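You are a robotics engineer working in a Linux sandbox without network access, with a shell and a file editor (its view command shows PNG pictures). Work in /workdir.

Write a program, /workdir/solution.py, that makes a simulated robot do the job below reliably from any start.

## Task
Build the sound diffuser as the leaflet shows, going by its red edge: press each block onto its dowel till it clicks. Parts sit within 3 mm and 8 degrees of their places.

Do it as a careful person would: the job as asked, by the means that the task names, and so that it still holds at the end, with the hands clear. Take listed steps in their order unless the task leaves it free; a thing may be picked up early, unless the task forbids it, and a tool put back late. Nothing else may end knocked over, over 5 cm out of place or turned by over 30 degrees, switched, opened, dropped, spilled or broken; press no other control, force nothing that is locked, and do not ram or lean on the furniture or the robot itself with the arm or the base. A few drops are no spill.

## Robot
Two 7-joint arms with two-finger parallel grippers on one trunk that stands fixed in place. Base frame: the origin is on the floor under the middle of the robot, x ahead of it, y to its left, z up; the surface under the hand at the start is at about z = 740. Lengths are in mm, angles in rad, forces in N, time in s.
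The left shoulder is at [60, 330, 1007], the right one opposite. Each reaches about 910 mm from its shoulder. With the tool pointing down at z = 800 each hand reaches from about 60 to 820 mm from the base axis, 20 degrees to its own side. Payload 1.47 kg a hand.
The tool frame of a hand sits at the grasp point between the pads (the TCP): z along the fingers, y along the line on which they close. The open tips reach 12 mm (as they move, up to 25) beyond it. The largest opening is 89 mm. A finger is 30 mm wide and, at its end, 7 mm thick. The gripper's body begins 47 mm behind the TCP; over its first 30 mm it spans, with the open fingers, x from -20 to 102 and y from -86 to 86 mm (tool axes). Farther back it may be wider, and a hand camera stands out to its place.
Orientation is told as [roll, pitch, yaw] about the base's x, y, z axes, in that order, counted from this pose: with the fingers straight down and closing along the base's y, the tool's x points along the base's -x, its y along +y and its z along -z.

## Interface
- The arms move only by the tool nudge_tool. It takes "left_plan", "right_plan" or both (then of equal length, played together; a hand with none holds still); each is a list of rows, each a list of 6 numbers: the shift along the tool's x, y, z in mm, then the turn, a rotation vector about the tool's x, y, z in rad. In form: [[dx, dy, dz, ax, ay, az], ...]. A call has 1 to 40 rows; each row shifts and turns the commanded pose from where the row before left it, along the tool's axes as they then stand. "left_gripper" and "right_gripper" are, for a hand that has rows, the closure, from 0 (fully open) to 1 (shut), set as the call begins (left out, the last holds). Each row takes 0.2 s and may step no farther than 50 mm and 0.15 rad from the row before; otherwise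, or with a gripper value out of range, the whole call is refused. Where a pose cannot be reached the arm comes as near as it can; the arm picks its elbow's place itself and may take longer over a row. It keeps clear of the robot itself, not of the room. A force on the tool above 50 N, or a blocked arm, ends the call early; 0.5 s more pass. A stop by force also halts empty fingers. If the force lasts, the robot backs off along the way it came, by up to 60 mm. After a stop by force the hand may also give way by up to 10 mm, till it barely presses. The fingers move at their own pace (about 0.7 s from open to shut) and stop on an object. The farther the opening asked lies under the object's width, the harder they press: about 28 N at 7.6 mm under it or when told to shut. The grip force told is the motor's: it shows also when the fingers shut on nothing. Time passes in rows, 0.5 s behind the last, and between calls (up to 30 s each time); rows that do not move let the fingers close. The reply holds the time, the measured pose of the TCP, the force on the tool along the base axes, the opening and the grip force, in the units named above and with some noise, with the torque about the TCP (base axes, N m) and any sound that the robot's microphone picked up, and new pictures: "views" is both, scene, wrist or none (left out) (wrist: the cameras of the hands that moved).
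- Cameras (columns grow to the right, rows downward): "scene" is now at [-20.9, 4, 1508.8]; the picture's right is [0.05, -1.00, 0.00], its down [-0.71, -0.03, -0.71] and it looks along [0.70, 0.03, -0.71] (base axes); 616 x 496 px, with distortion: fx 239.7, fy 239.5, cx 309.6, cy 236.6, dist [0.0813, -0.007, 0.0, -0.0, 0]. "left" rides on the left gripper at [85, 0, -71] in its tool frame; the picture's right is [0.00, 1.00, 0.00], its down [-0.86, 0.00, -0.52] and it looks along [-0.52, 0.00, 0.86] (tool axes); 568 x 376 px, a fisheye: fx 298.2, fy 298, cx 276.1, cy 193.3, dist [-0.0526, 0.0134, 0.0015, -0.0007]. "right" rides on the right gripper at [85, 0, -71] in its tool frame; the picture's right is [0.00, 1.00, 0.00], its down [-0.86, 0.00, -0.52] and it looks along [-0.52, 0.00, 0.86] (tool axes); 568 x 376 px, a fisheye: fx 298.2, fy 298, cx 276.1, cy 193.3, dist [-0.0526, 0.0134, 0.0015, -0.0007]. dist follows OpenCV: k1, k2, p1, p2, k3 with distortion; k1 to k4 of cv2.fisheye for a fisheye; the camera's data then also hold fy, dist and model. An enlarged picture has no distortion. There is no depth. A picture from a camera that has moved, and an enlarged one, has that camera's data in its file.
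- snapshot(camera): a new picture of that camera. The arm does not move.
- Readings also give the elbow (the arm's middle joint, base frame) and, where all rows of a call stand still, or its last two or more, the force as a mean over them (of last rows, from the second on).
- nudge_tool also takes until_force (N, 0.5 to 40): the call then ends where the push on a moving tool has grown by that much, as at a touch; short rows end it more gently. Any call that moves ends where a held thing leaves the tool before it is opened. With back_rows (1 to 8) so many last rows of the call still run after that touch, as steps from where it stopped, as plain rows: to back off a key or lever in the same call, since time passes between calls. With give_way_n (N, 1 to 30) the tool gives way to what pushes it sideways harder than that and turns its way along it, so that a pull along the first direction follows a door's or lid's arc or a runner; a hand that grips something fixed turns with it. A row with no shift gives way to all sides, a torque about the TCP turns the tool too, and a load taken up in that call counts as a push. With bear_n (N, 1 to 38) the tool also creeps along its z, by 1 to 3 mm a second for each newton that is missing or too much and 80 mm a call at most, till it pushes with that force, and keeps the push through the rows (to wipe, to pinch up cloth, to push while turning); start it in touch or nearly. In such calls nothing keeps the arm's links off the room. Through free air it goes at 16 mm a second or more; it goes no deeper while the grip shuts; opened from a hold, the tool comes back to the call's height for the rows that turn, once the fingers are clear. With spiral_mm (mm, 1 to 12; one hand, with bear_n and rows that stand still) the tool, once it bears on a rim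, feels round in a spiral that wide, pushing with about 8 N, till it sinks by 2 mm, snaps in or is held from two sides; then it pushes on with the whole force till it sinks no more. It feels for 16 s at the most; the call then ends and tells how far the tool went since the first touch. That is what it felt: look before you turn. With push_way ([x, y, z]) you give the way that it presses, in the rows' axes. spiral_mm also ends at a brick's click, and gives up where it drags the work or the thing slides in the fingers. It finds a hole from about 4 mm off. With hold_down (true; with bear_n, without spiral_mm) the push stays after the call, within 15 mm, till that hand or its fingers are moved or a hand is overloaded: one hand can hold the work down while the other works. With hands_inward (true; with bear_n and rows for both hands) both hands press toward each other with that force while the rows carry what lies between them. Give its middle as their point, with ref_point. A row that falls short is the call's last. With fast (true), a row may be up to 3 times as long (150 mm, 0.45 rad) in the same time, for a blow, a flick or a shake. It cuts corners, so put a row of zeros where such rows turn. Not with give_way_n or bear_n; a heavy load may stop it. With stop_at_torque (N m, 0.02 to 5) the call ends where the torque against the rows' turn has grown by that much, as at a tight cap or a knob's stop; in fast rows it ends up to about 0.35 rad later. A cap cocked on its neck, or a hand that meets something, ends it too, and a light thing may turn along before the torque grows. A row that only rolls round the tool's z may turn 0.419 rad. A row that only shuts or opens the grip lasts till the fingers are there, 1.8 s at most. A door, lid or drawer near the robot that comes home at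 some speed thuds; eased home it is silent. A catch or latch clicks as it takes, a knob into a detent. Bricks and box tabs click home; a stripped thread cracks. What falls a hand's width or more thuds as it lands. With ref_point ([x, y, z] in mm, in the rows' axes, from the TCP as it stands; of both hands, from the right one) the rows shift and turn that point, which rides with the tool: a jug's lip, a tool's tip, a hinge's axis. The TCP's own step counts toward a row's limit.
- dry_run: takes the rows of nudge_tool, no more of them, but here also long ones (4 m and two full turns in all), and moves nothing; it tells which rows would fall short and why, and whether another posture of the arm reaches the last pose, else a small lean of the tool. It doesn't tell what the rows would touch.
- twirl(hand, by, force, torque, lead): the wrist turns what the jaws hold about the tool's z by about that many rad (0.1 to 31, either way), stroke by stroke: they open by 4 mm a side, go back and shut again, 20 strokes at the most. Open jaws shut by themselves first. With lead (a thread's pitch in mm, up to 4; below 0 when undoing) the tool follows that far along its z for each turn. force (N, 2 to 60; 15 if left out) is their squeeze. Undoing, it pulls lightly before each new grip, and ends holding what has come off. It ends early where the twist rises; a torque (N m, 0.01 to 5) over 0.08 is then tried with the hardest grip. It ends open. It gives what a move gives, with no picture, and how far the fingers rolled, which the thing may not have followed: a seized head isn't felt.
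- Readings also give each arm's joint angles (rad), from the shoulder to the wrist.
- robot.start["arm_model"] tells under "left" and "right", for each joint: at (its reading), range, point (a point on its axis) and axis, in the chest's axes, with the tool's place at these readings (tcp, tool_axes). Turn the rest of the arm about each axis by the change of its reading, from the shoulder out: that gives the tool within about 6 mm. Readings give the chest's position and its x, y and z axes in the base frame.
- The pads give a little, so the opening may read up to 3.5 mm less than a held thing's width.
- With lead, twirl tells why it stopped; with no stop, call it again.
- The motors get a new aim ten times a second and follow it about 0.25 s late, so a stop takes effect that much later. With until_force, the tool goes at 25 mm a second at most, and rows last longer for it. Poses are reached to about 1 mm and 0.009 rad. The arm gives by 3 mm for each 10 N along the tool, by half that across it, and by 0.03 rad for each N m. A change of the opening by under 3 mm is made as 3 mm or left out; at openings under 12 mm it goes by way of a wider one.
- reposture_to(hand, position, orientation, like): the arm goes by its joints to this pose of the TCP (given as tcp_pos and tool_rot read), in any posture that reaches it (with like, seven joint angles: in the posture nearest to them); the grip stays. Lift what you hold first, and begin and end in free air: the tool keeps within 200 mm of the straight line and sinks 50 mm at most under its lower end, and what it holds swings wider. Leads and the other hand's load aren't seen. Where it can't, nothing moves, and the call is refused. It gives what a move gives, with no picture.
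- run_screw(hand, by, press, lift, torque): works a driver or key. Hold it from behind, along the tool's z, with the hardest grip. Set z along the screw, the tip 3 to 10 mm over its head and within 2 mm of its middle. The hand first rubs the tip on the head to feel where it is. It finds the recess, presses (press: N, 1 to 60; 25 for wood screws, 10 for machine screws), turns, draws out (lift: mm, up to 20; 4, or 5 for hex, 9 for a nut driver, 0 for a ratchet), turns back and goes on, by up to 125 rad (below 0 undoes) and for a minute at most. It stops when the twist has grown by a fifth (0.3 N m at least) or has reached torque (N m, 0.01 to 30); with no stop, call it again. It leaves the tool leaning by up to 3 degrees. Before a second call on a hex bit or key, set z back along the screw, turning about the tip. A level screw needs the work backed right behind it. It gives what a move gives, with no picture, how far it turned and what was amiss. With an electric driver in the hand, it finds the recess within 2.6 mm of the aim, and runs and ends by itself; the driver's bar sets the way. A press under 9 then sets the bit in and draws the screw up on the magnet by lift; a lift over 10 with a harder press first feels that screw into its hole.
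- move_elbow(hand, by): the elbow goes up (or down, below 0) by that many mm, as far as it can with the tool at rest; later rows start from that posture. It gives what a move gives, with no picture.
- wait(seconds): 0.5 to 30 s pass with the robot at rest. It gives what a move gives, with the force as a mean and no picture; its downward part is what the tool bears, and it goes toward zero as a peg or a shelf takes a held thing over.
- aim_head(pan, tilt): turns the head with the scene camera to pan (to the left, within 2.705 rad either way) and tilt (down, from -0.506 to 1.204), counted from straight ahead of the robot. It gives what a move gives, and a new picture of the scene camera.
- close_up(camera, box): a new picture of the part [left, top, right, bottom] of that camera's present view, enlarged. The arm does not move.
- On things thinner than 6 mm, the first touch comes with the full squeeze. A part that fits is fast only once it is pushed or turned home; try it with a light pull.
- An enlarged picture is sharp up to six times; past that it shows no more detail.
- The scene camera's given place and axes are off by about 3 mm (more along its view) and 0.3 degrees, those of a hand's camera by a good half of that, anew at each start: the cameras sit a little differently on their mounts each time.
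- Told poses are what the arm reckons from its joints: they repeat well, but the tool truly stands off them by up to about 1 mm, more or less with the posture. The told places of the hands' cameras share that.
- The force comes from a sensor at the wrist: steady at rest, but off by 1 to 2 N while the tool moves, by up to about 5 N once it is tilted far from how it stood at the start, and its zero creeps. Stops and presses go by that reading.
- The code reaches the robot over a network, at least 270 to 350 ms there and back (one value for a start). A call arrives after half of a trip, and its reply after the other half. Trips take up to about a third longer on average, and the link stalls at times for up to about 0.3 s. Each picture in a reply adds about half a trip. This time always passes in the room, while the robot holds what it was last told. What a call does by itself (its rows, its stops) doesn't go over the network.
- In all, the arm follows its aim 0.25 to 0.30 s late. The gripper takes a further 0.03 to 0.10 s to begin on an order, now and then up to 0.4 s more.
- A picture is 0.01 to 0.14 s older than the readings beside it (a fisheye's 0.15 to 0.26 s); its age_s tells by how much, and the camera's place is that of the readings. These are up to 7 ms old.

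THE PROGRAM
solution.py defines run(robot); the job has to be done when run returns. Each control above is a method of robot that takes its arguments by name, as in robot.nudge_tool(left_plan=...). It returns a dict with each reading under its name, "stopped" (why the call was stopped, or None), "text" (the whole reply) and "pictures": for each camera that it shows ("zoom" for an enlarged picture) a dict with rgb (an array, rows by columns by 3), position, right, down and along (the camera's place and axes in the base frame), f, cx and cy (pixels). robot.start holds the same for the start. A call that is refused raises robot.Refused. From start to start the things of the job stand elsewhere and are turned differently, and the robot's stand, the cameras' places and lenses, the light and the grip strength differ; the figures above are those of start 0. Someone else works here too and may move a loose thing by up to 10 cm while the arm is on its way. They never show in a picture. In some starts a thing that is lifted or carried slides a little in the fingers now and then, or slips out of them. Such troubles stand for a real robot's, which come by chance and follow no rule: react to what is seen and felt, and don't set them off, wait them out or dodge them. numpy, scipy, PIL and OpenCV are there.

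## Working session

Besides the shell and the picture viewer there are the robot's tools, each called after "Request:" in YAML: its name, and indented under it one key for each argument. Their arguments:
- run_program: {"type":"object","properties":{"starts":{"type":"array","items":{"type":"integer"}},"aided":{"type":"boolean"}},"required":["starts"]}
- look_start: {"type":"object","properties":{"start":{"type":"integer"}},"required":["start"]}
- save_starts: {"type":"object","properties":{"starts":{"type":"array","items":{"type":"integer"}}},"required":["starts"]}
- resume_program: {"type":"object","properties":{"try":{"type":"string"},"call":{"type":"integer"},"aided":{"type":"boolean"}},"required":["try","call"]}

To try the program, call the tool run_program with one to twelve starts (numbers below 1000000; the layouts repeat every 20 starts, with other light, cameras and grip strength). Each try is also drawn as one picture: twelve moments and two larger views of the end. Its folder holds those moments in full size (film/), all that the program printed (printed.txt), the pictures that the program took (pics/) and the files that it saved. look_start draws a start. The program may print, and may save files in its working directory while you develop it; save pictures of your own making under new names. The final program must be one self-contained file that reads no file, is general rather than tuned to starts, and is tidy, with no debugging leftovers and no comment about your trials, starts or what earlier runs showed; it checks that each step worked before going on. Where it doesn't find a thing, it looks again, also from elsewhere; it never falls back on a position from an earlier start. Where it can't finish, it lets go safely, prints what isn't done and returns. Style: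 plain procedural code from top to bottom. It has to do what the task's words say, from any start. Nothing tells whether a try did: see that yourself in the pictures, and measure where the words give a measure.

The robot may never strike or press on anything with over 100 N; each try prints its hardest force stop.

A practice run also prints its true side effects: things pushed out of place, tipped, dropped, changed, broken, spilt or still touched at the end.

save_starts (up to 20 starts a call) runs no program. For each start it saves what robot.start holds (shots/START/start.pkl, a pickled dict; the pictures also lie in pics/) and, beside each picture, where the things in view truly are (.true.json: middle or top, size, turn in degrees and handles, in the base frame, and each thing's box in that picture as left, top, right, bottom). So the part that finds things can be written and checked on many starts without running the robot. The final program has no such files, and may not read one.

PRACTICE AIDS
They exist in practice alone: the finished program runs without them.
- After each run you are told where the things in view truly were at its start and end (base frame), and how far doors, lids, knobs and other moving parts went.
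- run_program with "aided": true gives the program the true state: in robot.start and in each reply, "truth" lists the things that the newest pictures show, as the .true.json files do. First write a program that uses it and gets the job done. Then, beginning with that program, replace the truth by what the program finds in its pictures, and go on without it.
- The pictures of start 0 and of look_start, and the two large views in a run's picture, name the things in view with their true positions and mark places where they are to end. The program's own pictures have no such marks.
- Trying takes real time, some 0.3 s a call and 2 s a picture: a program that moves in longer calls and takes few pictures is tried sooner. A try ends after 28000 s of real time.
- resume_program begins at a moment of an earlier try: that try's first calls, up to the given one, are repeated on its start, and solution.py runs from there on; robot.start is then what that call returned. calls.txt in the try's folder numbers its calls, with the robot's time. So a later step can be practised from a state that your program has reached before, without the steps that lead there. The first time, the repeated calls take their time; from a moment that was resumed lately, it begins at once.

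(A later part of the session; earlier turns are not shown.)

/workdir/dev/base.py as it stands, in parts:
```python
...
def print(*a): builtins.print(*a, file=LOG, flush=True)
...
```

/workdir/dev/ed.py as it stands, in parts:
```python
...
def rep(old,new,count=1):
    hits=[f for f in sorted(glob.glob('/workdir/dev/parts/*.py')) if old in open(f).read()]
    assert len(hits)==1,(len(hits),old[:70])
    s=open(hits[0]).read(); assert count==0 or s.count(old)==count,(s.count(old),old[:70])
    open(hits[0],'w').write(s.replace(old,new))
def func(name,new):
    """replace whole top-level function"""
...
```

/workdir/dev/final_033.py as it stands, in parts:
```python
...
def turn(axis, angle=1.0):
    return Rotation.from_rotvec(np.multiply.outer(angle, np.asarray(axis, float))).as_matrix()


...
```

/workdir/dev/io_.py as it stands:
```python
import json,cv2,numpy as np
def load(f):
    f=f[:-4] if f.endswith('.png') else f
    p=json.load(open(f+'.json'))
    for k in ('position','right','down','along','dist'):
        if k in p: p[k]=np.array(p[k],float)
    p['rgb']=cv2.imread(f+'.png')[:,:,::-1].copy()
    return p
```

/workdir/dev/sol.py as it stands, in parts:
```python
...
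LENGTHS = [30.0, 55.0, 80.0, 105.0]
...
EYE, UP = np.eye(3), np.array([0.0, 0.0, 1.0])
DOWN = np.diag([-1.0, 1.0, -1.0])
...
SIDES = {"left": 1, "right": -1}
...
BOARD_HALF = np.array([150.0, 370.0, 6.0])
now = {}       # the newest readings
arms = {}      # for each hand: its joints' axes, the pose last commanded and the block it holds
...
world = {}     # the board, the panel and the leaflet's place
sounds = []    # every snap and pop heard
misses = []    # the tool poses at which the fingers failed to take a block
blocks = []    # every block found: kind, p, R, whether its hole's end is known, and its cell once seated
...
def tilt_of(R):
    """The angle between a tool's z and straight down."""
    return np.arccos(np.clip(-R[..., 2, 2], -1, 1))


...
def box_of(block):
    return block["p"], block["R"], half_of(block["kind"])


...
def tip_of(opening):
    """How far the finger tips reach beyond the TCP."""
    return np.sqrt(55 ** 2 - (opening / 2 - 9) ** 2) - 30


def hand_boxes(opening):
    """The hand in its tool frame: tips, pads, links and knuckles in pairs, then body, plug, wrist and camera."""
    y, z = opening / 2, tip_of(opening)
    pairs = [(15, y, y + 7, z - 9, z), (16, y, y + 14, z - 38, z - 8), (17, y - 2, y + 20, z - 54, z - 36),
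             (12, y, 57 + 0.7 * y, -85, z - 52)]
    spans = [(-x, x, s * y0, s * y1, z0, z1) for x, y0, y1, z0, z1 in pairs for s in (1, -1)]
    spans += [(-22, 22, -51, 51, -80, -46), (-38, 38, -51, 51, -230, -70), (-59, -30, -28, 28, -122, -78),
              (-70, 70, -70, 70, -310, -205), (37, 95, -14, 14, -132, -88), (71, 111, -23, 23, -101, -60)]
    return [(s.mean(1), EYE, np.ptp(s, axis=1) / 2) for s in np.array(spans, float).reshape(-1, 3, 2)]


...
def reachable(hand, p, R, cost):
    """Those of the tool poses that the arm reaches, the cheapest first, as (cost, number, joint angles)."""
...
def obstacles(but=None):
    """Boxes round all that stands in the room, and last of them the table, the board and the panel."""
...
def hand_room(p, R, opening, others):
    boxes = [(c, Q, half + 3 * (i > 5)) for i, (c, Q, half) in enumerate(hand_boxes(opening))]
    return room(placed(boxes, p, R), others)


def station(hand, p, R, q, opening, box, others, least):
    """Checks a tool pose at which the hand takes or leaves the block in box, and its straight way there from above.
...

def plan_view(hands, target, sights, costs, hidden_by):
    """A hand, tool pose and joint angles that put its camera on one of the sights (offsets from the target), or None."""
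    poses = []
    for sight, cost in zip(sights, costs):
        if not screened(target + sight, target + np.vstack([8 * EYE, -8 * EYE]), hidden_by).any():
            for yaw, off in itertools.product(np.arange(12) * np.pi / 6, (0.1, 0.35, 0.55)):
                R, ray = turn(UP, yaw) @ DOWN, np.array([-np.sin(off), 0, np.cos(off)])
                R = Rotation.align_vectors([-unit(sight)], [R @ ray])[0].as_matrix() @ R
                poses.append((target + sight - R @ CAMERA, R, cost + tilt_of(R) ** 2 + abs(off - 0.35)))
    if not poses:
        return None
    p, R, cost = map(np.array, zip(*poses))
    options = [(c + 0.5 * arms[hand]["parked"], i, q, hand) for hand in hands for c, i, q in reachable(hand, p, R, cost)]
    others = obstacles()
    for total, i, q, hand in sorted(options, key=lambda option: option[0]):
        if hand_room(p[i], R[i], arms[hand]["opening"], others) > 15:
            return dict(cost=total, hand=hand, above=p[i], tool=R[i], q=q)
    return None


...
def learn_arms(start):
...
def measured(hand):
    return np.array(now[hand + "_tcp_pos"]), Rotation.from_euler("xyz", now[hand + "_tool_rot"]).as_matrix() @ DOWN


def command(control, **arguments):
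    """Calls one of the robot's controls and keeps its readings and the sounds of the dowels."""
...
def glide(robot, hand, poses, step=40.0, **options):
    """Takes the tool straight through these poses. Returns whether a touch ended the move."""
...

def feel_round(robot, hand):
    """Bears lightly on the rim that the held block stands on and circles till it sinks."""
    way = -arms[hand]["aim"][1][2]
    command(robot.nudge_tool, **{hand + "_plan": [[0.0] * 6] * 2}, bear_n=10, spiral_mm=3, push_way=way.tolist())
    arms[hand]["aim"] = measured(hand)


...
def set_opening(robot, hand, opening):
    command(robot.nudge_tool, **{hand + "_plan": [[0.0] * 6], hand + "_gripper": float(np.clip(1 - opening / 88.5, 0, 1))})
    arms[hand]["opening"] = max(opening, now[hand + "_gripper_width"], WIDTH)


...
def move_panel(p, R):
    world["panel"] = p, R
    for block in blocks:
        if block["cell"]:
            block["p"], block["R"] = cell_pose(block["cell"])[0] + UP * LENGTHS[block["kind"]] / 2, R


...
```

```bash
cd /workdir/dev; cat > t_135c.py <<'E'
import sys,glob,os,re,numpy as np
sys.path.insert(0,'.')
from io_ import load
import final_033 as S
run='../runs/035_start135'
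rows=[l.split() for l in open(run+"/calls.txt")]
pics=sorted(glob.glob(run+'/pics/*.png'))[3:]
calls=[r for r in rows if r[3] in("snapshot","close_up","aim_head")]
print(len(pics),len(calls))
R=S.turn(S.UP,np.radians(-92)); p0=np.array([614,-68,770.])
for r,f in zip(calls,pics):
    i=int(r[0])-1
    if r[3]!="snapshot" or rows[i-1][3]!="reposture_to": continue
    j=i+1
    while j<len(rows) and rows[j][3]=="nudge_tool": j+=1
    if j-i<4: continue
    p=load(f)
    x=-0.86*p['down']-0.52*p['along']; z=-0.52*p['down']+0.86*p['along']
    tcp=p['position']-85*x+71*z; q=(tcp-p0)@R
    if abs(q[0])>110 or abs(q[1])>80: continue
    print(r[0],os.path.basename(f),"cell",round((q[1]-8.5)/39+1,1),round(q[0]/39+2,1),"z %.0f"%q[2],[round(float(rows[k][1])-float(rows[k-1][1]),1) for k in range(i+1,j)])
E
python t_135c.py
```

```text
216 216
132 156_right.png cell 0.9 1.1 z 94 [1.3, 3.3, 1.8]
158 185_left.png cell 0.8 3.0 z 90 [1.4, 3.1, 1.8]
211 243_left.png cell 0.0 2.0 z 96 [1.4, 3.4, 2.2]
277 314_left.png cell 1.0 -0.0 z 116 [1.4, 3.5, 1.9]
348 388_left.png cell 1.9 2.0 z 116 [1.4, 3.4, 1.8, 11.1, 1.9]
421 465_right.png cell -0.0 1.0 z 130 [1.4, 3.9, 2.2]
485 531_right.png cell -0.1 4.0 z 120 [2.2, 3.5, 1.6, 8.8, 1.7]
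510 557_left.png cell 1.9 -0.0 z 153 [1.4, 3.5, 2.1]
579 628_right.png cell 2.0 3.1 z 154 [1.4, 3.8, 2.0]
601 651_right.png cell -0.0 0.0 z 154 [1.4, 2.0, 6.7, 1.8]
623 674_right.png cell 1.0 4.0 z 178 [2.2, 5.0, 1.8]
650 701_right.png cell 1.9 1.0 z 204 [1.4, 4.6, 1.5, 1.4, 1.3, 1.5, 1.1, 1.3]
741 795_right.png cell 2.0 4.1 z 203 [2.2, 4.6, 2.0]
850 905_right.png cell -0.0 3.1 z 228 [1.4, 5.6, 2.0]
```

```bash
cd /workdir/dev; sed -n 648,775p ../runs/035_start135/calls.txt | awk '{printf "%s:%.1f:%s  ", $1,$2-p,substr($4,1,3); p=$2; if (NR%14==0) print ""}'; echo; sed -e 's/if j-i<4: continue/if int(r[0])<640: continue/' -e 's/ or rows\[i-1\]\[3\]!="reposture_to"//' t_135c.py > t_135d.py; python t_135d.py
```

```text
648:1229.3:rep  649:1.2:rep  650:0.4:sna  651:1.4:nud  652:4.6:nud  653:1.5:nud  654:1.4:nud  655:1.3:nud  656:1.5:nud  657:1.1:nud  658:1.3:nud  659:2.5:rep  660:2.0:rep  661:1.9:rep  
662:1.8:rep  663:2.4:nud  664:0.4:sna  665:0.6:clo  666:3.7:nud  667:2.1:nud  668:1.7:nud  669:0.4:sna  670:1.8:rep  671:1.2:rep  672:0.4:sna  673:1.4:nud  674:3.1:nud  675:0.3:sna  
676:1.6:nud  677:0.4:sna  678:1.4:nud  679:5.7:nud  680:2.0:nud  681:17.9:nud  682:2.0:nud  683:0.4:sna  684:1.5:nud  685:1.3:nud  686:1.5:nud  687:1.1:nud  688:4.6:nud  689:1.3:nud  
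690:2.9:rep  691:2.7:rep  692:2.2:rep  693:2.8:rep  694:2.1:rep  695:0.4:sna  696:3.0:rep  697:2.1:rep  698:2.1:rep  699:2.1:rep  700:2.8:rep  701:0.4:sna  702:0.6:clo  703:3.0:rep  
704:2.1:rep  705:2.9:rep  706:2.2:rep  707:2.9:rep  708:2.3:nud  709:0.4:sna  710:5.9:nud  711:1.6:nud  712:2.1:nud  713:0.3:sna  714:2.3:rep  715:1.8:rep  716:2.6:rep  717:2.0:rep  
718:2.5:rep  719:1.8:rep  720:1.9:rep  721:1.4:rep  722:0.5:sna  723:1.3:nud  724:3.1:nud  725:1.4:nud  726:1.9:nud  727:1.7:rep  728:1.9:rep  729:2.0:rep  730:2.1:rep  731:1.1:nud  
732:0.4:sna  733:0.6:clo  734:3.7:nud  735:1.3:nud  736:1.5:nud  737:0.4:sna  738:1.5:rep  739:2.2:rep  740:2.0:rep  741:0.4:sna  742:2.2:nud  743:4.6:nud  744:2.0:nud  745:0.4:sna  
746:2.0:nud  747:1.3:nud  748:1.6:nud  749:1.1:nud  750:4.0:nud  751:1.3:nud  752:2.7:rep  753:2.0:rep  754:1.3:rep  755:0.4:sna  756:0.5:clo  757:2.8:rep  758:2.6:rep  759:1.8:rep  
760:2.9:rep  761:2.9:rep  762:2.6:nud  763:0.4:sna  764:3.9:nud  765:2.2:nud  766:1.8:nud  767:0.4:sna  768:2.3:rep  769:2.0:rep  770:1.4:rep  771:0.4:sna  772:1.5:nud  773:3.1:nud  
774:1.3:nud  775:1.6:nud  
216 216
650 701_right.png cell 1.9 1.0 z 204 [1.4, 4.6, 1.5, 1.4, 1.3, 1.5, 1.1, 1.3]
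672 724_left.png cell 0.9 2.0 z 227 [1.4, 3.1]
675 727_left.png cell 0.9 2.1 z 187 [1.6]
677 729_left.png cell 0.9 2.1 z 227 [1.4, 5.7, 2.0, 17.9, 2.0]
683 736_left.png cell 0.8 2.0 z 109 [1.5, 1.3, 1.5, 1.1, 4.6, 1.3]
741 795_right.png cell 2.0 4.1 z 203 [2.2, 4.6, 2.0]
745 799_right.png cell 2.0 4.0 z 110 [2.0, 1.3, 1.6, 1.1, 4.0, 1.3]
819 874_right.png cell 1.0 4.4 z 162 []
850 905_right.png cell -0.0 3.1 z 228 [1.4, 5.6, 2.0]
854 909_right.png cell -0.0 3.0 z 110 [2.2, 1.3, 1.5, 1.2, 3.7, 1.3, 1.6, 1.5]
```

```bash
cd /workdir
cd runs; python - <<'E'
import glob,re,numpy as np
allp=[]
for f in sorted(glob.glob("02[0-9]_*/log.txt")):
    if "026_start65" in f: continue
    L=open(f).read().split("\n")
    for i,l in enumerate(L):
        if "lowered to" in l:
            k=i
            while "MOVE" not in L[k]: k-=1
            kind=L[k].split()[2]
            m=re.search(r"lowered to (\S+) (\[.*?\])",l); seq=[]; j=i+1; t=int(l.split()[0])
            while j<len(L) and not re.search("MOVE|lowered to|travel",L[j]):
                x=re.search(r"^(\d+)\s+(pushed|FELT) (\S+) \[\s*(\S+)\s+(\S+)\s*\]",L[j])
                if x: seq.append((x[2][0],float(x[3]),round(float(np.hypot(float(x[4]),float(x[5]))),1),int(x[1])-t)); t=int(x[1])
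                g=re.search(r"grip (ODD )?\[\s*(\S+)\s+(\S+)\s+(\S+)\s*\] \[(.*?)\]",L[j])
                if g: seq.append(("g",float(g[2]),float(g[4]),float(g[5])))
                if "NOT ON" in L[j]: seq.append("NOTON")
                if "NO CLICK" in L[j]: seq.append("NOCLICK")
                j+=1
            if seq and seq[0][0]=="p": allp.append(seq[0][1])
            if any(s[0]=="F" for s in seq):
                print(f[:3],f[9:11],kind,m[1],m[2].replace(" ",""),*[s if isinstance(s,str) else "%s%g/%g/%g"%s for s in seq])
print(len(allp),np.histogram(allp,[-9,-2,-1,0,1,2,3,4,4.5,5,6,7,8,9,10,13]))
E
```

```text
020 18 0 7.3 [0,0,0,0] p7.4/0.2/2 F-0.229/2/5 p-0.229/2/2
020 18 1 6.7 [0,0,0,0] p7.6/0.7/2 F0.92/0.8/3 p0.92/0.6/1 g-0.26/-0.37/-0.006
020 35 0 6.9 [0,0,0,0] p6.8/0.4/2 F0.59/1.4/3 p0.59/1.1/1 g0/0/0
020 35 1 6.5 [30,0,0,0] p6.2/0.3/2 F0.36/2.2/18 p0.56/2.3/1 g-0.69/-1.03/-0.045
020 35 1 6.4 [0,0,0,0] p6.2/0.3/2 F0.98/0.8/3 p0.98/0.7/2 g0.08/0.82/-0.003
020 35 2 50.0 [55,0,55,0] F-3.7/2.4/7 p-3.7/2.4/1
020 35 3 6.8 [55,80,0,30] p5.3/1.2/2 F0.82/1/18 p-0.79/2.2/2
020 36 0 6.1 [0,0,0,0] p6/0.7/2 F0.73/0.7/3 p0.73/0.5/2 g-0.27/-0.19/-0.005
020 36 0 7.0 [0,0,0,0] p7.4/0.1/2 F1.64/0.9/3 p1.64/0.5/2 g0/0/0
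020 36 1 6.0 [0,0,0,0] p5.6/0.9/1 F-0.03/4.6/18 p0.276/4.5/2 g0.2/-0.82/-0.001
020 36 3 6.3 [30,30,55,30] p5.3/0.6/2 F1/6.6/11 p0.8/5.2/2 g0.8/-0.53/0.023
020 40 0 7.4 [0,0,0,0] p7.3/0.6/2 F1.62/1.1/3 p1.62/1.1/2 g0/0/0
020 40 0 7.1 [0,0,0,0] p7.1/0.5/2 F1.66/1.3/3 p1.56/1.2/2 g0/0/0
020 40 1 6.0 [30,0,0,0] p5/0.5/1 F-0.51/0.7/18 p-0.215/0.9/2 g-0.43/-0.15/-0.047
020 40 1 5.9 [0,0,0,0] p5.8/0.1/2 F0.53/0.6/4 p0.53/0.1/2 g0.01/-0.36/-0.008
020 42 2 6.4 [0,30,0,55] p5.7/0.5/2 F0.288/1.1/17 p0.284/0.6/2 g-0.85/-0.09/-0.021
020 42 3 6.2 [0,80,0,80] p4.9/0.5/2 F0.157/2.9/18 p-0.243/5.5/2 g-1.2/-3.2/-0.064
020 46 0 7.0 [0,0,0,0] p6.9/1/2 F1.46/1.4/3 p1.46/1.4/2 g-0.51/0.31/-0.002
020 46 1 7.2 [0,0,0,0] p7.6/0.6/2 F2.1/1.4/17 p2/1.2/2 g-0.65/0.3/-0.031
020 46 1 7.7 [0,0,0,0] p7.7/1/1 F2.2/1.5/4 p2.2/1.6/1 g0.66/0.99/-0.004
020 46 1 6.4 [30,0,30,0] p5.5/0.4/1 F1.25/1.1/7 p1.04/1.1/2 g0.105/-0.252/-0.005
020 46 2 7.4 [0,55,0,30] p6.5/0.6/2 F1.53/1.2/18 p1.63/0.9/2 g-0.16/0.45/-0.019
020 46 2 5.4 [55,0,55,0] p5.3/0.2/2 F0.035/2.1/17 p-1.46/0.9/2
020 46 2 5.9 [0,0,0,55] p5.3/0.1/2 F0.99/0.4/3 p0.89/0.4/2 g0.35/-0.18/-0.003
020 46 3 28.2 [30,30,55,30] F1.19/0.1/5 p1.09/0.7/2 g-0.39/0.02/-0.021
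020 46 3 5.7 [55,80,0,30] p5.1/0.8/2 F-0.69/1.7/17 p-1.9/0.9/2
020 49 0 6.3 [0,0,0,0] p5.8/0.7/1 F0.229/1.3/4 p0.229/1.2/2 g0/0/0
020 49 0 6.9 [0,0,0,0] p6.8/0.6/2 F0.87/0.8/3 p0.87/0.6/2 g0/0/0
020 49 1 6.3 [0,0,0,0] p6.2/0.4/2 F0.47/0.9/4 p0.57/0.9/2 g-0.3/0.18/-0.007
020 49 2 6.3 [0,55,0,30] p4.6/0.5/1 F-0.218/1.4/18 p-1.31/1.1/2
020 49 2 5.9 [0,30,0,55] p5/0.2/2 F0.52/3.4/18 p-1.08/1.9/2
020 49 3 6.1 [55,30,30,0] p5.6/0.4/2 F-0.33/0.7/18 p-2.4/1.1/1
020 52 0 6.5 [0,0,0,0] p6.5/0.5/2 F1.25/1/3 p1.25/1.1/2 g0/0/0
020 52 0 7.5 [0,0,0,0] p7.5/0.3/2 F1.37/2.2/3 p1.37/2.1/2 g0.96/0.41/0
020 52 1 6.3 [30,0,30,0] p5.6/0.3/1 F-0.69/4.4/10 p-0.69/4.4/1
020 52 2 6.8 [55,0,55,0] p6.7/0.9/2 F1.27/1.3/3 p1.17/1.4/1 g0.18/-0.49/-0.003
020 59 0 5.3 [0,0,0,0] p5.2/0.9/2 F-0.288/0.9/3 p-0.293/1/2 g-0.5/2.5/0.005
020 59 1 5.6 [0,0,0,0] p5.1/1/2 F-1.58/1/18 p-1.38/1/1 g-0.3/-2.3/-0.056
020 59 1 6.6 [30,0,0,0] p6.2/0.3/2 F-0.72/1.2/4 p-0.72/1.2/1
020 59 3 6.1 [55,30,30,0] p6.2/1/1 F0.74/2.5/18 p0.83/2.7/2 g0/0/0
020 64 1 10.0 [0,0,0,0] p10/0.9/2 F2.2/3.9/4 p2.2/4.4/2 g0.17/0.36/-0.003
021 60 0 6.7 [0,0,0,0] p6.7/0.7/1 F0.96/1.8/3 p1.06/1.6/2 g0/0/0
021 60 1 6.4 [30,0,30,0] p6.3/0.5/2 F1.04/1.1/3 p1.04/0.8/1 g0.05/0.33/0.001
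025 63 0 6.2 [0,0,0,0] p6.2/0.3/1 F0.97/0.7/3 p0.97/0.7/2 g0/0/0
025 63 1 7.0 [0,0,0,0] p6.8/0.6/1 F1.54/0.5/4 p1.54/0.5/1 g-0.11/0.61/-0.001
025 63 2 7.1 [0,55,0,30] p6.8/1.3/2 F1.47/1.5/4 p1.37/1.6/2 g-0.68/-0.04/-0.019
025 67 0 6.1 [0,0,0,0] p5.6/0.6/2 F1.2/4.6/8 p1.2/4.5/2 g0/0/0
025 67 1 6.3 [30,0,0,0] p6.2/0.5/2 F0.52/0.4/3 p0.42/0.1/2 g-0.52/-0.15/-0.018
025 67 1 5.6 [0,0,0,0] p5.1/0.4/2 F0.08/3.6/18 p-2.7/3.1/1
025 71 0 6.8 [0,0,0,0] p6.7/0.4/2 F1.39/0.8/3 p1.39/0.7/2 g0.58/0.51/-0.003
025 71 1 6.4 [30,0,30,0] p5.2/0.5/2 F1.25/1.7/8 p1.05/1.3/2 g-0.35/0.51/-0.008
025 71 2 6.7 [0,55,0,30] p6.6/0.2/2 F1.23/3.9/18 p1.43/3.6/1 g0.84/0.24/-0.001
026 62 0 8.3 [0,0,0,0] p8.3/0.9/2 F0.52/3.4/2 p0.42/3.5/2 g0.29/-0.52/0.033
026 62 0 19.3 [0,0,0,0] F0.68/1.8/9 p0.68/1.5/1 g0/0/0
026 62 1 5.9 [30,0,30,0] p5.5/0.7/1 F1.22/3.7/10 p1.32/3.5/1 g0.51/-0.27/0.003
026 62 1 5.8 [0,0,0,0] p5.4/0.9/2 F0.8/3.1/9 p0.8/3.1/2 g0.07/-0.62/0.001
026 62 2 6.8 [0,30,0,55] p5.8/0.7/2 F1.29/6.5/18 p1.4/6.4/1 g-0.83/0.11/-0.004
026 62 3 5.4 [30,30,55,30] p4.7/0.6/2 F-0.73/0.7/18 p-0.79/0.7/2 g-1.02/-1.34/-0.028
026 68 1 5.9 [0,0,0,0] p5.4/0.6/2 F1.14/2.8/9 p1.14/2.8/2 g0.04/-0.5/-0.001
026 68 1 6.0 [30,0,30,0] p6.3/1/1 F0.98/2/12 p0.98/2/2 g-0.44/-0/-0.011
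026 68 1 6.2 [0,0,0,0] p6/0.3/1 F0.54/0.9/4 p0.44/0.7/1 g-0.061/-0.21/0.001
028 69 0 6.5 [0,0,0,0] p5.3/0.6/2 F1.35/3.4/6 p1.35/3.2/2 g0/0/0
028 69 1 6.1 [0,0,0,0] p5.8/1/2 F1.66/5.7/9 p1.55/5.3/2 g0/-0.02/0.01
028 69 1 5.8 [30,0,0,0] p4.9/0.6/2 F0.3/7.1/18 p-0.79/7.1/2
028 69 1 28.3 [30,0,30,0] F0.86/2.2/5 p0.86/1.8/2 g0.6/-0.1/-0.003
028 69 1 6.2 [0,0,0,0] p6/0.7/2 F-0.129/1.3/4 p-0.133/1.3/1 g0.55/0.26/-0.003
028 69 2 6.6 [0,55,0,30] p6.3/0.5/2 F1.15/0.9/3 p1.15/0.8/2 g0.02/-0.18/-0.014
028 69 2 51.5 [55,0,55,0] F-1.55/3.5/5 p-3/2.1/3
028 69 2 6.8 [0,30,0,55] p6.6/0.1/2 F1.15/1.9/6 p1.15/1.7/1 g-0.16/0.67/-0.003
028 69 3 5.9 [0,80,0,80] p5.1/1.1/2 F0.45/1.6/3 p0.45/1.5/2 g1.9/-2.2/-0.012
028 69 3 6.0 [30,30,55,30] p5.4/0.5/2 F0.053/0.6/18 p0.156/0.7/2 g-0.91/-1.46/-0.022
028 69 3 27.9 [55,30,30,0] F0.245/2/19 p0.45/1.9/2 g-0.37/0.18/-0.012
028 70 2 5.6 [0,30,0,55] p5.2/1.1/1 F0.058/2.5/6 p0.058/2.3/1 g-0.42/-0.15/-0.018
028 70 3 6.8 [0,80,0,80] p5.4/0.7/2 F0.43/1.9/17 p-1.09/0.8/2
028 70 3 6.9 [30,30,55,30] p5.4/0.3/2 F1.12/1.3/18 p-0.78/1.2/2
028 70 3 5.6 [55,30,30,0] p5.9/0.9/2 F1.06/1.8/8 p1.05/2.2/1 g-1.15/0.01/-0.029
028 73 1 7.0 [30,0,0,0] p6.7/0.4/2 F0.61/1.5/3 p0.51/1.2/2 g0.07/-0.05/0.001
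028 73 1 6.4 [30,0,30,0] p5.5/0.5/2 F0.77/2.8/12 p0.67/2.8/2 g0.31/-0.25/-0.001
028 73 1 5.8 [0,0,0,0] p5.7/0.5/2 F0.109/1.3/3 p0.106/1.1/2 g0.31/-0.26/-0.006
028 73 2 5.0 [55,0,55,0] p5.2/0.5/2 F-1.42/3.2/18 p-2.9/2.4/2
028 73 2 18.8 [0,30,0,55] F0.96/1.1/9 p0.96/1.1/2 g-0.15/0.09/0.002
028 73 3 27.1 [55,30,30,0] F-0.44/2/6 p-0.44/1.8/2 g-0.16/-0.51/-0.005
028 74 1 10.1 [30,0,0,0] p5.4/0.7/2 F5.5/5/10 p5.4/4.5/1 F4.8/5.8/18 p3/5.4/2
028 74 2 11.8 [55,0,55,0] p6.9/0.5/2 F6/1.3/18 p6.1/1.5/2 F5.5/2.4/17 p4.5/2/2
028 74 2 5.9 [0,55,0,30] p6.2/0.3/2 F1.66/1.5/4 p1.56/1.1/2 g-0.34/0.52/-0.004
028 75 0 6.6 [0,0,0,0] p6.9/0.3/1 F-0.148/2/3 p-0.148/2/2
028 75 1 5.1 [0,0,0,0] p4.7/0.9/2 F-0.237/1.6/3 p-0.44/1/2 g0.53/-1.43/0.005
028 75 1 6.7 [30,0,30,0] p6.5/0.1/1 F1.08/0.8/4 p0.98/0.8/1 g0.46/0.2/-0.002
028 75 2 55.0 [0,0,0,55] F1.38/4.8/11 p1.38/4.9/2 g-0.8/-1.88/-0.033
028 75 2 6.5 [0,30,0,55] p5.8/0.2/2 F0.56/3.5/18 p-0.75/2.8/2
028 75 3 51.1 [30,30,55,30] F-3.2/1.8/6 p-3.2/1.7/2
028 76 1 6.2 [0,0,0,0] p5.7/0.4/1 F-1.09/0.9/4 p-1.09/0.8/2
028 76 1 5.4 [30,0,0,0] p5.6/0.5/2 F0.219/1.2/3 p0.219/1.1/1 g0.231/-0.155/0.003
028 76 2 6.5 [0,30,0,55] p5.8/0.9/2 F1.03/4.1/18 p-0.31/4/2
028 76 3 6.1 [30,30,55,30] p5.6/1.2/2 F0.46/4/18 p-1.39/1.5/2
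028 77 1 6.7 [0,0,0,0] p6.2/0.5/2 F1.74/3.8/8 p1.74/2.9/2 g0.2/0.35/-0.006
028 77 1 5.5 [30,0,0,0] p4.7/0.4/1 F-0.31/4.8/18 p-1.83/5.1/2
028 77 2 6.7 [0,30,0,55] p6.1/0.7/2 F1.47/3.5/9 p1.57/3.1/2 g-0.06/-0.59/-0.022
028 84 0 7.2 [0,0,0,0] p7.1/0.4/2 F1.4/1/3 p1.4/0.9/1 g-0.31/0.12/-0.005
028 84 1 5.9 [30,0,0,0] p5.8/0.7/2 F0.46/1.3/4 p0.46/1/2 g-0.06/0.7/0.002
028 84 2 6.0 [0,0,0,55] p4.8/0.8/2 F-1.41/0.4/4 p-1.41/0.4/2
028 84 3 6.6 [30,30,55,30] p5.9/1.1/2 F1.52/5.5/11 p1.5/5.6/2 g0.88/0.05/0.019
028 85 0 8.0 [0,0,0,0] p6.4/1.7/2 F1.5/3/6 p1.5/2.4/2 g-0.71/-0.2/-0.01
028 85 1 5.4 [30,0,0,0] p4.9/0.3/1 F-1.03/3.9/18 p-2.4/4.1/2
028 85 1 5.8 [30,0,30,0] p5.1/0.4/2 F0.243/0.7/18 p0.34/0.7/1 g-0.48/-0.2/-0.017
028 85 2 7.1 [0,30,0,55] p6.2/0.8/2 F0.62/3.1/18 p-0.57/3/2
028 87 1 6.5 [0,0,0,0] p5.7/0.4/2 F0.61/4.5/18 p-0.79/4.5/2
028 87 1 6.5 [30,0,0,0] p5.7/0.8/1 F0.85/3.7/9 p0.75/3.3/2 g0.281/0.285/-0.001
028 87 1 6.2 [30,0,30,0] p5.7/0.8/2 F-0.81/2.5/9 p-0.81/2.5/2
028 87 1 6.4 [0,0,0,0] p6.4/0.6/1 F1.02/1.1/4 p1.01/0.7/2 g0.37/-0.1/-0.001
028 87 2 6.2 [0,0,0,55] p5.9/0.4/2 F0.4/1.1/4 p0.4/0.8/2 g0.59/-0.68/-0.005
403 (array([  4,   7,   7, 111, 146,  20,   3,   4,   8,  47,  35,   9,   1,
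         0,   1]), array([-9. , -2. , -1. ,  0. ,  1. ,  2. ,  3. ,  4. ,  4.5,  5. ,  6. ,
        7. ,  8. ,  9. , 10. , 13. ]))
```

```bash
cd /workdir/dev; cat ed.py; diff -rq parts parts_033; sed -n 15,25p parts/e_move.py | cut -c1-170; sed -n 60,82p parts/g_task.py | cut -c1-170; sed -n 100,166p parts/g_task.py | cut -c1-170; sed -n 276,335p parts/g_task.py | cut -c1-150; sed -n 1,25p t_reach.py; cat rp.py | head -30
```

```text
import glob
def rep(old,new,count=1):
    hits=[f for f in sorted(glob.glob('/workdir/dev/parts/*.py')) if old in open(f).read()]
    assert len(hits)==1,(len(hits),old[:70])
    s=open(hits[0]).read(); assert count==0 or s.count(old)==count,(s.count(old),old[:70])
    open(hits[0],'w').write(s.replace(old,new))
def func(name,new):
    """replace whole top-level function"""
    import re
    for f in sorted(glob.glob('/workdir/dev/parts/*.py')):
        s=open(f).read(); m=re.search(r'^def %s\(.*?(?=^def |^# -----|\Z)'%name,s,re.S|re.M)
        if m:
            tail='\n\n\n' if new.strip() else ''
            t=s[:m.start()]+new.strip('\n')+tail+s[m.end():]
            if f.endswith('g_task.py'): t=t.rstrip('\n')+'\n'
            open(f,'w').write(t); return
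    raise KeyError(name)


def command(control, **arguments):
    """Calls one of the robot's controls and keeps its readings and the sounds of the dowels."""
    reply = control(**arguments)
    now.update(reply)
    sounds.extend(re.findall("snap|pop", str(reply.get("heard"))))
    extra = [l[:150] for l in reply["text"].split("\n") if not l.startswith(("left", "right", "time", "chest", "head", "scene", "zoom", "taken", "stopped"))]  # dbg
    extra = [l for l in extra if "times; it has" not in l and l != "heard: snap"]  # dbg
    if extra or reply.get("stopped") and "as much as was asked" not in reply["stopped"]: note("     reply:", reply.get("stopped"), extra)  # dbg
    return reply
    block["known"] &= not upright(block)
    let_go(robot, hand, max(55, 2 * place["p"][2] - TABLE + 38 - measured(hand)[0][2]))


def press_top(robot, hand, top):
    """Presses on a block's top with the shut finger tips till it clicks."""
    R = arms[hand]["aim"][1]
    tips = R @ [-15 * np.clip(12 * R[2, 0], -1, 1), 0, tip_of(0)]
    set_opening(robot, hand, 0)
    glide(robot, hand, [(top + 8 * UP - tips, R)])
    for force in (26, 36):
        if not clicked():
            push(robot, hand, force, 56)
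            note("   top" if clicked() else "   top NO CLICK", force, measured(hand)[0] + tips - top, np.array(now[hand + "_ft_force"]), sounds)  # dbg
    rise(robot, hand, 40)


def soles_height(hand, foot):
    p, R, half = held_box(hand)
    return (p - half[2] * R[:, 2] - foot)[2]


def lower(robot, hand, cell, foot):

def engage(robot, hand, cell, pic):
    """Slips the held block onto the dowel of this cell with a light hand. Returns the place of the dowel's foot."""
    for _ in range(3):
        around = [box_of(b) for b in blocks if not b["cell"] and b is not arms[hand]["block"]] + [held_box(hand)]
        p, R, share = fit([pic], panel_parts(), *world["panel"], around, [5, 5, 3, 0.001, 0.001, 0.05], (7, 4, 2, 1.2))
        note("   panel", p - world["panel"][0], turn_vector(R @ world["panel"][1].T)[2:], float(share))  # dbg
        if share < 0.45:
            raise Trouble("the panel is not where it was")
        move_panel(np.r_[p[:2], PANEL_TOP], turn(UP, np.arctan2(R[1, 0], R[0, 0])))
        foot = np.r_[cell_pose(cell)[0][:2], p[2]]
        start = soles_height(hand, foot)
        highest = lower(robot, hand, cell, foot)
        for _ in range(3):
            if soles_height(hand, foot) < DOWEL + 4:
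                push(robot, hand, 10, 24)
                note("   pushed", float(soles_height(hand, foot)), (held_box(hand)[0] - foot)[:2], np.array(now[hand + "_ft_force"]), sounds)  # dbg
            if clicked() or not DOWEL / 2 <= soles_height(hand, foot) < highest + 6:
                break
            feel_round(robot, hand)
            note("   FELT", float(soles_height(hand, foot)), (held_box(hand)[0] - foot)[:2], np.array(now[hand + "_ft_force"]), sounds)  # dbg
        if not clicked():
            check_grip(robot, hand, hemmed_in=True)
        if clicked() or soles_height(hand, foot) < DOWEL / 2:
            return foot
        note("   NOT ON", float(soles_height(hand, foot)))  # dbg
        rise(robot, hand, start - soles_height(hand, foot))
        pic = check_grip(robot, hand)
    raise Trouble("a block did not go onto its dowel")


def seat(robot, hand, cell, pic):
    """Puts the held block onto the dowel of this cell, lets go and presses it till it clicks."""
    block = arms[hand]["block"]
    length = LENGTHS[block["kind"]]
    sounds.clear()
    try:
        foot = engage(robot, hand, cell, pic)
        block.update(p=cell_pose(cell)[0] + UP * length / 2, R=world["panel"][1], known=True)
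        let_go(robot, hand, 32)
        press_top(robot, hand, foot + UP * length)
    finally:
        if clicked():
            block["cell"] = cell
            arms[hand].update(block=None, grip=None)
            move_panel(*world["panel"])


SABOTAGE = 0.0  # dbg
def drop(robot, hand): p, R = arms[hand]["aim"]; note("DROP"); glide(robot, hand, [(p + np.r_[np.random.uniform(-30, 30, 2), 15], R @ turn(EYE[1], np.random.uniform(-.25,
def bring(robot, hand, aims, aside):
    """Takes the held block to a goal of the first of these aims that its grip allows; a dowel needs a square grip."""
    arm, block = arms[hand], arms[hand]["block"]
    for aim in aims:
        place = (aim != "dowel" or arm["square"]) and plan_place(hand, block, arm["grip"], goals(block, aim, aside))
        if place:
            travel(robot, hand, place)
            if place["cell"] and np.random.rand() < SABOTAGE and not arm["block"].get("flat") is False: drop(robot, hand)  # dbg
            pic = check_grip(robot, hand)
            if aim != "dowel":
                return set_down(robot, hand, place)
            if arm["square"]:
                return seat(robot, hand, place["cell"], pic)
        if aim == "dowel": note("   NOT SQUARE" if not arm["square"] else "   NO DOWEL PLAN")  # dbg
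    raise Trouble("there is no place for the block as it sits in the fingers")


    A kind that can't be finished gets a second turn at the end."""
    stale = True
    for kind in list(range(4)) * 2:
        fruitless = 0
        for _ in range(50):
            left = len(free_cells(kind))
            if not left or fruitless > 4:
                break
            try:
                if stale:
                    for hand in SIDES:
                        back_off(robot, hand)
                    survey(robot, thorough=fruitless > 2)
                    if fruitless <= 2 and (len(blocks) < sum(COUNTS) or min(inside_board(b["p"]) for b in blocks) < -40):
                        survey(robot, thorough=True)
                    stale = False
                advance(robot, kind)
            except (Trouble, robot.Refused) as trouble:
                print("Looking again:", trouble)
                note("TROUBLE", trouble)  # dbg
                stale, fruitless = True, fruitless + 1
            if len(free_cells(kind)) < left:
                fruitless = 0


def run(robot):
    now.update(robot.start)
    learn_arms(robot.start)
    world.update(board=None, panel=None, leaflet=None, figure=None)
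    for _ in range(3):
        try:
            for hand in SIDES:
                park(robot, hand)
            find_things(robot)
            break
        except (Trouble, robot.Refused) as trouble:
            print("Looking again:", trouble)
    missing = [name for name in ("board", "panel", "figure") if world[name] is None]
    if missing:
        print("Nothing is done: not found:", ", ".join(missing))
        return
    note("figure", world["figure"].tolist(), world["leaflet"][0], casts)  # dbg
    build(robot)
    for hand, step in itertools.product(SIDES, (back_off, park)):
        try:
            step(robot, hand)
        except (Trouble, robot.Refused) as trouble:
            print("While leaving:", trouble)
    left = [f"{len(free_cells(kind))} {NAMES[kind]}" for kind in range(4) if free_cells(kind)]
    if left:
        print("Not done: blocks still off their dowels:", ", ".join(left))
    else:
        print("All 15 blocks have clicked onto their dowels.")
from vis import *
import pickle,json,glob,sys
st=pickle.load(open('/workdir/shots/0/start.pkl','rb')); now.update(st); learn_arms(st)
w,B=pickle.load(open('lay29.pkl','rb')); world.update(w)
def panel_of(s):
    for f in sorted(glob.glob(f'/workdir/shots/{s}/pics/*scene*.true.json')):
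        T=json.load(open(f)); T=T if isinstance(T,list) else T['things']
        for t in T:
            if 'panel' in t['name']: return t
for s in [int(a) for a in sys.argv[1:]] or range(20):
    t=panel_of(s); c=np.array(t['centre']); yaw=np.radians([v for k,v in t.items() if 'yaw' in k or 'turn' in k][0])
    world['panel']=(np.r_[c[:2],770],turn(UP,yaw)); world['board']=(np.array([max(c[0]+40,650),c[1],746]),EYE,BOARD_HALF)
    world['leaflet']=(np.array([world['board'][0][0]+340,c[1]+200,860]),EYE,np.array([50,150,125]))
    out=[]
    for cell in np.ndindex(3,5):
        k=world['figure'][cell]
        blocks[:]=[dict(kind=world['figure'][o],cell=o) for o in np.ndindex(3,5) if o!=cell and world['figure'][o]<=k]; move_panel(*world['panel'])
        b=dict(kind=k,cell=None,known=True,p=np.array([world['board'][0][0]-260,0,740+LENGTHS[k]/2]),R=turn(UP,0.5)); blocks.append(b)
        m=plan_move(b,'dowel',SIDES)
        out.append('--' if not m else '%2s'%m['info'][0].split()[5])
    print('%2d'%s,c[:2].round(),round(np.degrees(yaw)),' '.join(out))
"""replay helpers: pictures of a run by time"""
import glob,os,re
from io_ import load
from vis import *
def pics_between(run,t0,t1):
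    T=[float(l.split()[1]) for l in open(f'../runs/{run}/calls.txt') if l.split()[3] in('snapshot','aim_head','close_up')]
    F=sorted((int(os.path.basename(f).split('_')[0]),os.path.basename(f)[:-4].split('_')[1],f) for f in glob.glob(f'../runs/{run}/pics/*.png'))
    F=[f for f in F if f[0]>0]
    assert len(F)==len(T),(len(F),len(T))
    return [(n,t,c,f) for (n,c,f),t in zip(F,T) if t0<=t<=t1]
def get(item,w=89):
    n,t,c,f=item; p=load(f)
    if c=='zoom':
        cam='scene' if p['position'][2]>1400 else get.last
        return classify(p,cam)
    if c!='scene': get.last=c
    return prep(p,w,c)
def init(run):
    casts.clear()
    seen=set()
    for it in pics_between(run,5,40):
        c=it[2]
        if c=='zoom': c='scene'
        elif c=='scene': continue
        if c not in seen: seen.add(c); get(it)
```

```bash
cd /workdir/dev; cat > e2.py <<'E'
from ed import *
rep('''sounds = []    # every snap and pop heard
''','''sounds = []    # the snaps and pops heard at the block in work
heard = {}     # how many snaps and pops were heard in all
''')
rep('''    sounds.extend(re.findall("snap|pop", str(reply.get("heard"))))
''','''    for sound in re.findall("snap|pop", str(reply.get("heard"))):
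        sounds.append(sound)
        heard[sound] += 1
''')
rep('''    world.update(board=None, panel=None, leaflet=None, figure=None)
''','''    world.update(board=None, panel=None, leaflet=None, figure=None)
    heard.update(snap=0, pop=0)
''')
rep('''def feel_round(robot, hand):''','''def wiggle(robot, hand):
    """Bears lightly on the held block and takes it once round a small circle, so that it slips over the dowel's tip."""
    R = arms[hand]["aim"][1]
    steps = np.diff([0 * UP, *turn(UP, np.arange(7) * np.pi / 3) @ [1.5, 0, 0], 0 * UP], axis=0) @ R
    command(robot.nudge_tool, **{hand + "_plan": np.c_[steps, 0 * steps].tolist()}, bear_n=10, push_way=(-R[2]).tolist())
    arms[hand]["aim"] = measured(hand)


def feel_round(robot, hand):''')
rep('''def hand_boxes(opening):''','''def pressing_tip(R):
    """From the TCP to the lowest part of the shut finger tips, for a tool that is turned by R."""
    return R @ [-15 * np.clip(12 * R[2, 0], -1, 1), 0, tip_of(0)]


def hand_boxes(opening):''')
rep('''def plan_view(hands,''','''def plan_press(block):
    """A way for the shut finger tips to a spot on a seated block's top, down between its neighbours; or None."""
    top, others, poses = block["p"] + UP * LENGTHS[block["kind"]] / 2, obstacles(block), []
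    for yaw, pitch, dx, dy in itertools.product(np.arange(16) * np.pi / 8, (0, 0.3, -0.3, 0.6, -0.6), *[(0, -9, 9)] * 2):
        R, spot = block["R"] @ turn(UP, yaw) @ DOWN @ turn(EYE[1], pitch), top + block["R"] @ [dx, dy, 0]
        p = spot + 3 * UP - pressing_tip(R)
        if hand_room(p, R, 0, others) > 1:
            poses.append((p, R, 4 * pitch ** 2 + np.hypot(dx, dy) / 9, spot))
    if not poses:
        return None
    p, R, cost, spots = map(np.array, zip(*poses))
    options = [(c + 0.5 * arms[hand]["parked"], i, q, hand) for hand in SIDES for c, i, q in reachable(hand, p, R, cost)]
    for _, i, q, hand in sorted(options, key=lambda option: option[0]):
        found = station(hand, p[i], R[i], q, 0, box_of(block), others, 1)
        if found:
            return dict(hand=hand, spot=spots[i], above=found[1], tool=R[i], q=found[2])
    return None


def plan_view(hands,''')
rep('''    tips = R @ [-15 * np.clip(12 * R[2, 0], -1, 1), 0, tip_of(0)]
    set_opening(robot, hand, 0)
    glide(robot, hand, [(top + 8 * UP - tips, R)])
''','''    set_opening(robot, hand, 0)
    glide(robot, hand, [(top + 8 * UP - pressing_tip(R), R)])
''')
rep('measured(hand)[0] + tips - top','measured(hand)[0] + pressing_tip(R) - top')
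E
python e2.py; cat parts/*.py > sol.py; head -8 vis.py; cat > t_press.py <<'E'
from vis import *
import pickle,json,glob,sys,time
st=pickle.load(open('/workdir/shots/0/start.pkl','rb')); now.update(st); learn_arms(st)
w,B=pickle.load(open('lay29.pkl','rb')); world.update(w)
def panel_of(s):
    for f in sorted(glob.glob(f'/workdir/shots/{s}/pics/*scene*.true.json')):
        for t in json.load(open(f))['things']:
            if 'panel' in t['name']: return t
print(world['figure'].ravel())
for s in [int(a) for a in sys.argv[1:]]:
    t=panel_of(s); c=np.array(t['centre']); yaw=np.radians(t['yaw'])
    world['panel']=(np.r_[c[:2],770],turn(UP,yaw)); world['board']=(np.array([max(c[0]+40,650),c[1],746]),EYE,BOARD_HALF)
    world['leaflet']=(np.array([world['board'][0][0]+340,c[1]+200,860]),EYE,np.array([50,150,125]))
    for upto in (2,3):
        blocks[:]=[dict(kind=world['figure'][o],cell=o) for o in np.ndindex(3,5) if world['figure'][o]<=upto]; move_panel(*world['panel'])
        out=[]; t0=time.time()
        for b in blocks:
            m=plan_press(b)
            out.append("%d%d:"%b['cell']+('--' if not m else '%.0f/%.0f'%(np.degrees(tilt_of(m['tool'])),np.hypot(*(m['spot']-b['p'])[:2]))))
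        print('%2d'%s,c[:2].round(),upto,' '.join(out),'%.1fs'%((time.time()-t0)/len(blocks)))
E
python t_press.py 15 0 6
```

```text
import numpy as np,cv2
import sol
from sol import *
PAL=np.array([(200,255,255),(0,128,255),(200,200,0),(255,0,255),(60,140,170),(150,110,80),(0,0,255),(0,0,0)],np.uint8)
def toolpose(pic):
    y=pic['right']; x=-0.857*pic['down']-0.516*pic['along']; x=unit(x); z=np.cross(x,y)
    R=Rotation.from_matrix(np.c_[x,y,z]).as_matrix(); return pic['position']-R@[85,0,-71],R
def prep(pic,w=89,cam=None):
[2 1 0 3 1 1 0 3 0 2 2 3 1 2 3]
15 [613. -67.] 2 00:0/0 01:0/0 02:0/0 04:0/0 10:0/0 11:0/0 13:0/9 14:0/0 20:0/0 22:0/0 23:0/0 0.4s
15 [613. -67.] 3 00:0/0 01:0/0 02:-- 03:0/0 04:0/0 10:0/0 11:-- 12:0/0 13:-- 14:0/0 20:17/0 21:17/0 22:0/9 23:0/0 24:0/0 0.5s
 0 [616. -50.] 2 00:0/0 01:0/0 02:0/0 04:0/0 10:0/0 11:0/0 13:0/9 14:0/0 20:0/0 22:0/0 23:0/0 0.4s
 0 [616. -50.] 3 00:0/0 01:0/0 02:-- 03:0/0 04:0/0 10:0/0 11:-- 12:0/0 13:-- 14:0/0 20:0/0 21:17/0 22:0/9 23:0/0 24:0/0 0.4s
 6 [596.   2.] 2 00:0/0 01:0/0 02:0/0 04:0/0 10:0/0 11:0/0 13:0/9 14:0/0 20:0/0 22:0/0 23:0/0 0.4s
 6 [596.   2.] 3 00:0/0 01:0/0 02:-- 03:0/0 04:0/0 10:0/0 11:-- 12:0/0 13:-- 14:17/0 20:0/0 21:0/0 22:0/9 23:0/0 24:17/0 0.4s
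```

```bash
cd /workdir/dev; cat > e3.py <<'E'
from ed import *
func('plan_press','''
def plan_press(block):
    """A way for the shut finger tips to a spot on a seated block's top, down between its neighbours; or None."""
    top, others, poses = block["p"] + UP * LENGTHS[block["kind"]] / 2, obstacles(block), []
    yaws, pitches, shifts = np.arange(16) * np.pi / 8, np.arange(-3, 4) * 0.28, (0, -4, 4, -11, 11)
    for yaw, pitch, dx, dy in itertools.product(yaws, pitches, shifts, shifts):
        R, spot = block["R"] @ turn(UP, yaw) @ DOWN @ turn(EYE[1], pitch), top + block["R"] @ [dx, dy, 0]
        p = spot + 3 * UP - pressing_tip(R)
        if hand_room(p, R, 0, others) > 1:
            poses.append((p, R, 4 * pitch ** 2 + np.hypot(dx, dy) / 9, spot))
    if not poses:
        return None
    p, R, cost, spots = map(np.array, zip(*poses))
    options = [(c + 0.5 * arms[hand]["parked"], i, q, hand) for hand in SIDES for c, i, q in reachable(hand, p, R, cost)]
    for _, i, q, hand in sorted(options, key=lambda option: option[0]):
        found = station(hand, p[i], R[i], q, 0, box_of(block), others, 1)
        if found:
            return dict(hand=hand, spot=spots[i], above=found[1], tool=R[i], q=found[2])
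    return None
''')
E
python e3.py; cat parts/*.py > sol.py; python - <<'E'
s=open('t_press.py').read()
s=s.replace("for upto in (2,3):","for upto in ([(1,2)],[(0,3)],[(2,1)],[(1,2),(2,1),(2,4)],[(1,2),(0,3),(2,4)],[(1,2),(0,3),(2,1),(2,4)]):")
s=s.replace("if world['figure'][o]<=upto]","if world['figure'][o]<3 or o in upto]").replace("for b in blocks:\n","for b in [b for b in blocks if b['kind']==0]:\n").replace("/len(blocks)","/3")
open('t_press2.py','w').write(s)
E
python t_press2.py 15 6
```

```text
[2 1 0 3 1 1 0 3 0 2 2 3 1 2 3]
15 [613. -67.] [(1, 2)] 02:0/11 11:-- 13:-- 1.8s
15 [613. -67.] [(0, 3)] 02:16/11 11:0/0 13:-- 1.8s
15 [613. -67.] [(2, 1)] 02:0/0 11:-- 13:0/4 1.7s
15 [613. -67.] [(1, 2), (2, 1), (2, 4)] 02:0/11 11:-- 13:-- 1.9s
15 [613. -67.] [(1, 2), (0, 3), (2, 4)] 02:48/6 11:-- 13:-- 1.8s
15 [613. -67.] [(1, 2), (0, 3), (2, 1), (2, 4)] 02:48/6 11:-- 13:-- 1.8s
 6 [596.   2.] [(1, 2)] 02:0/11 11:-- 13:-- 1.5s
 6 [596.   2.] [(0, 3)] 02:16/11 11:0/0 13:-- 1.5s
 6 [596.   2.] [(2, 1)] 02:0/0 11:-- 13:0/4 1.6s
 6 [596.   2.] [(1, 2), (2, 1), (2, 4)] 02:0/11 11:-- 13:-- 1.6s
 6 [596.   2.] [(1, 2), (0, 3), (2, 4)] 02:48/6 11:-- 13:-- 1.5s
 6 [596.   2.] [(1, 2), (0, 3), (2, 1), (2, 4)] 02:48/6 11:-- 13:-- 1.6s
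```

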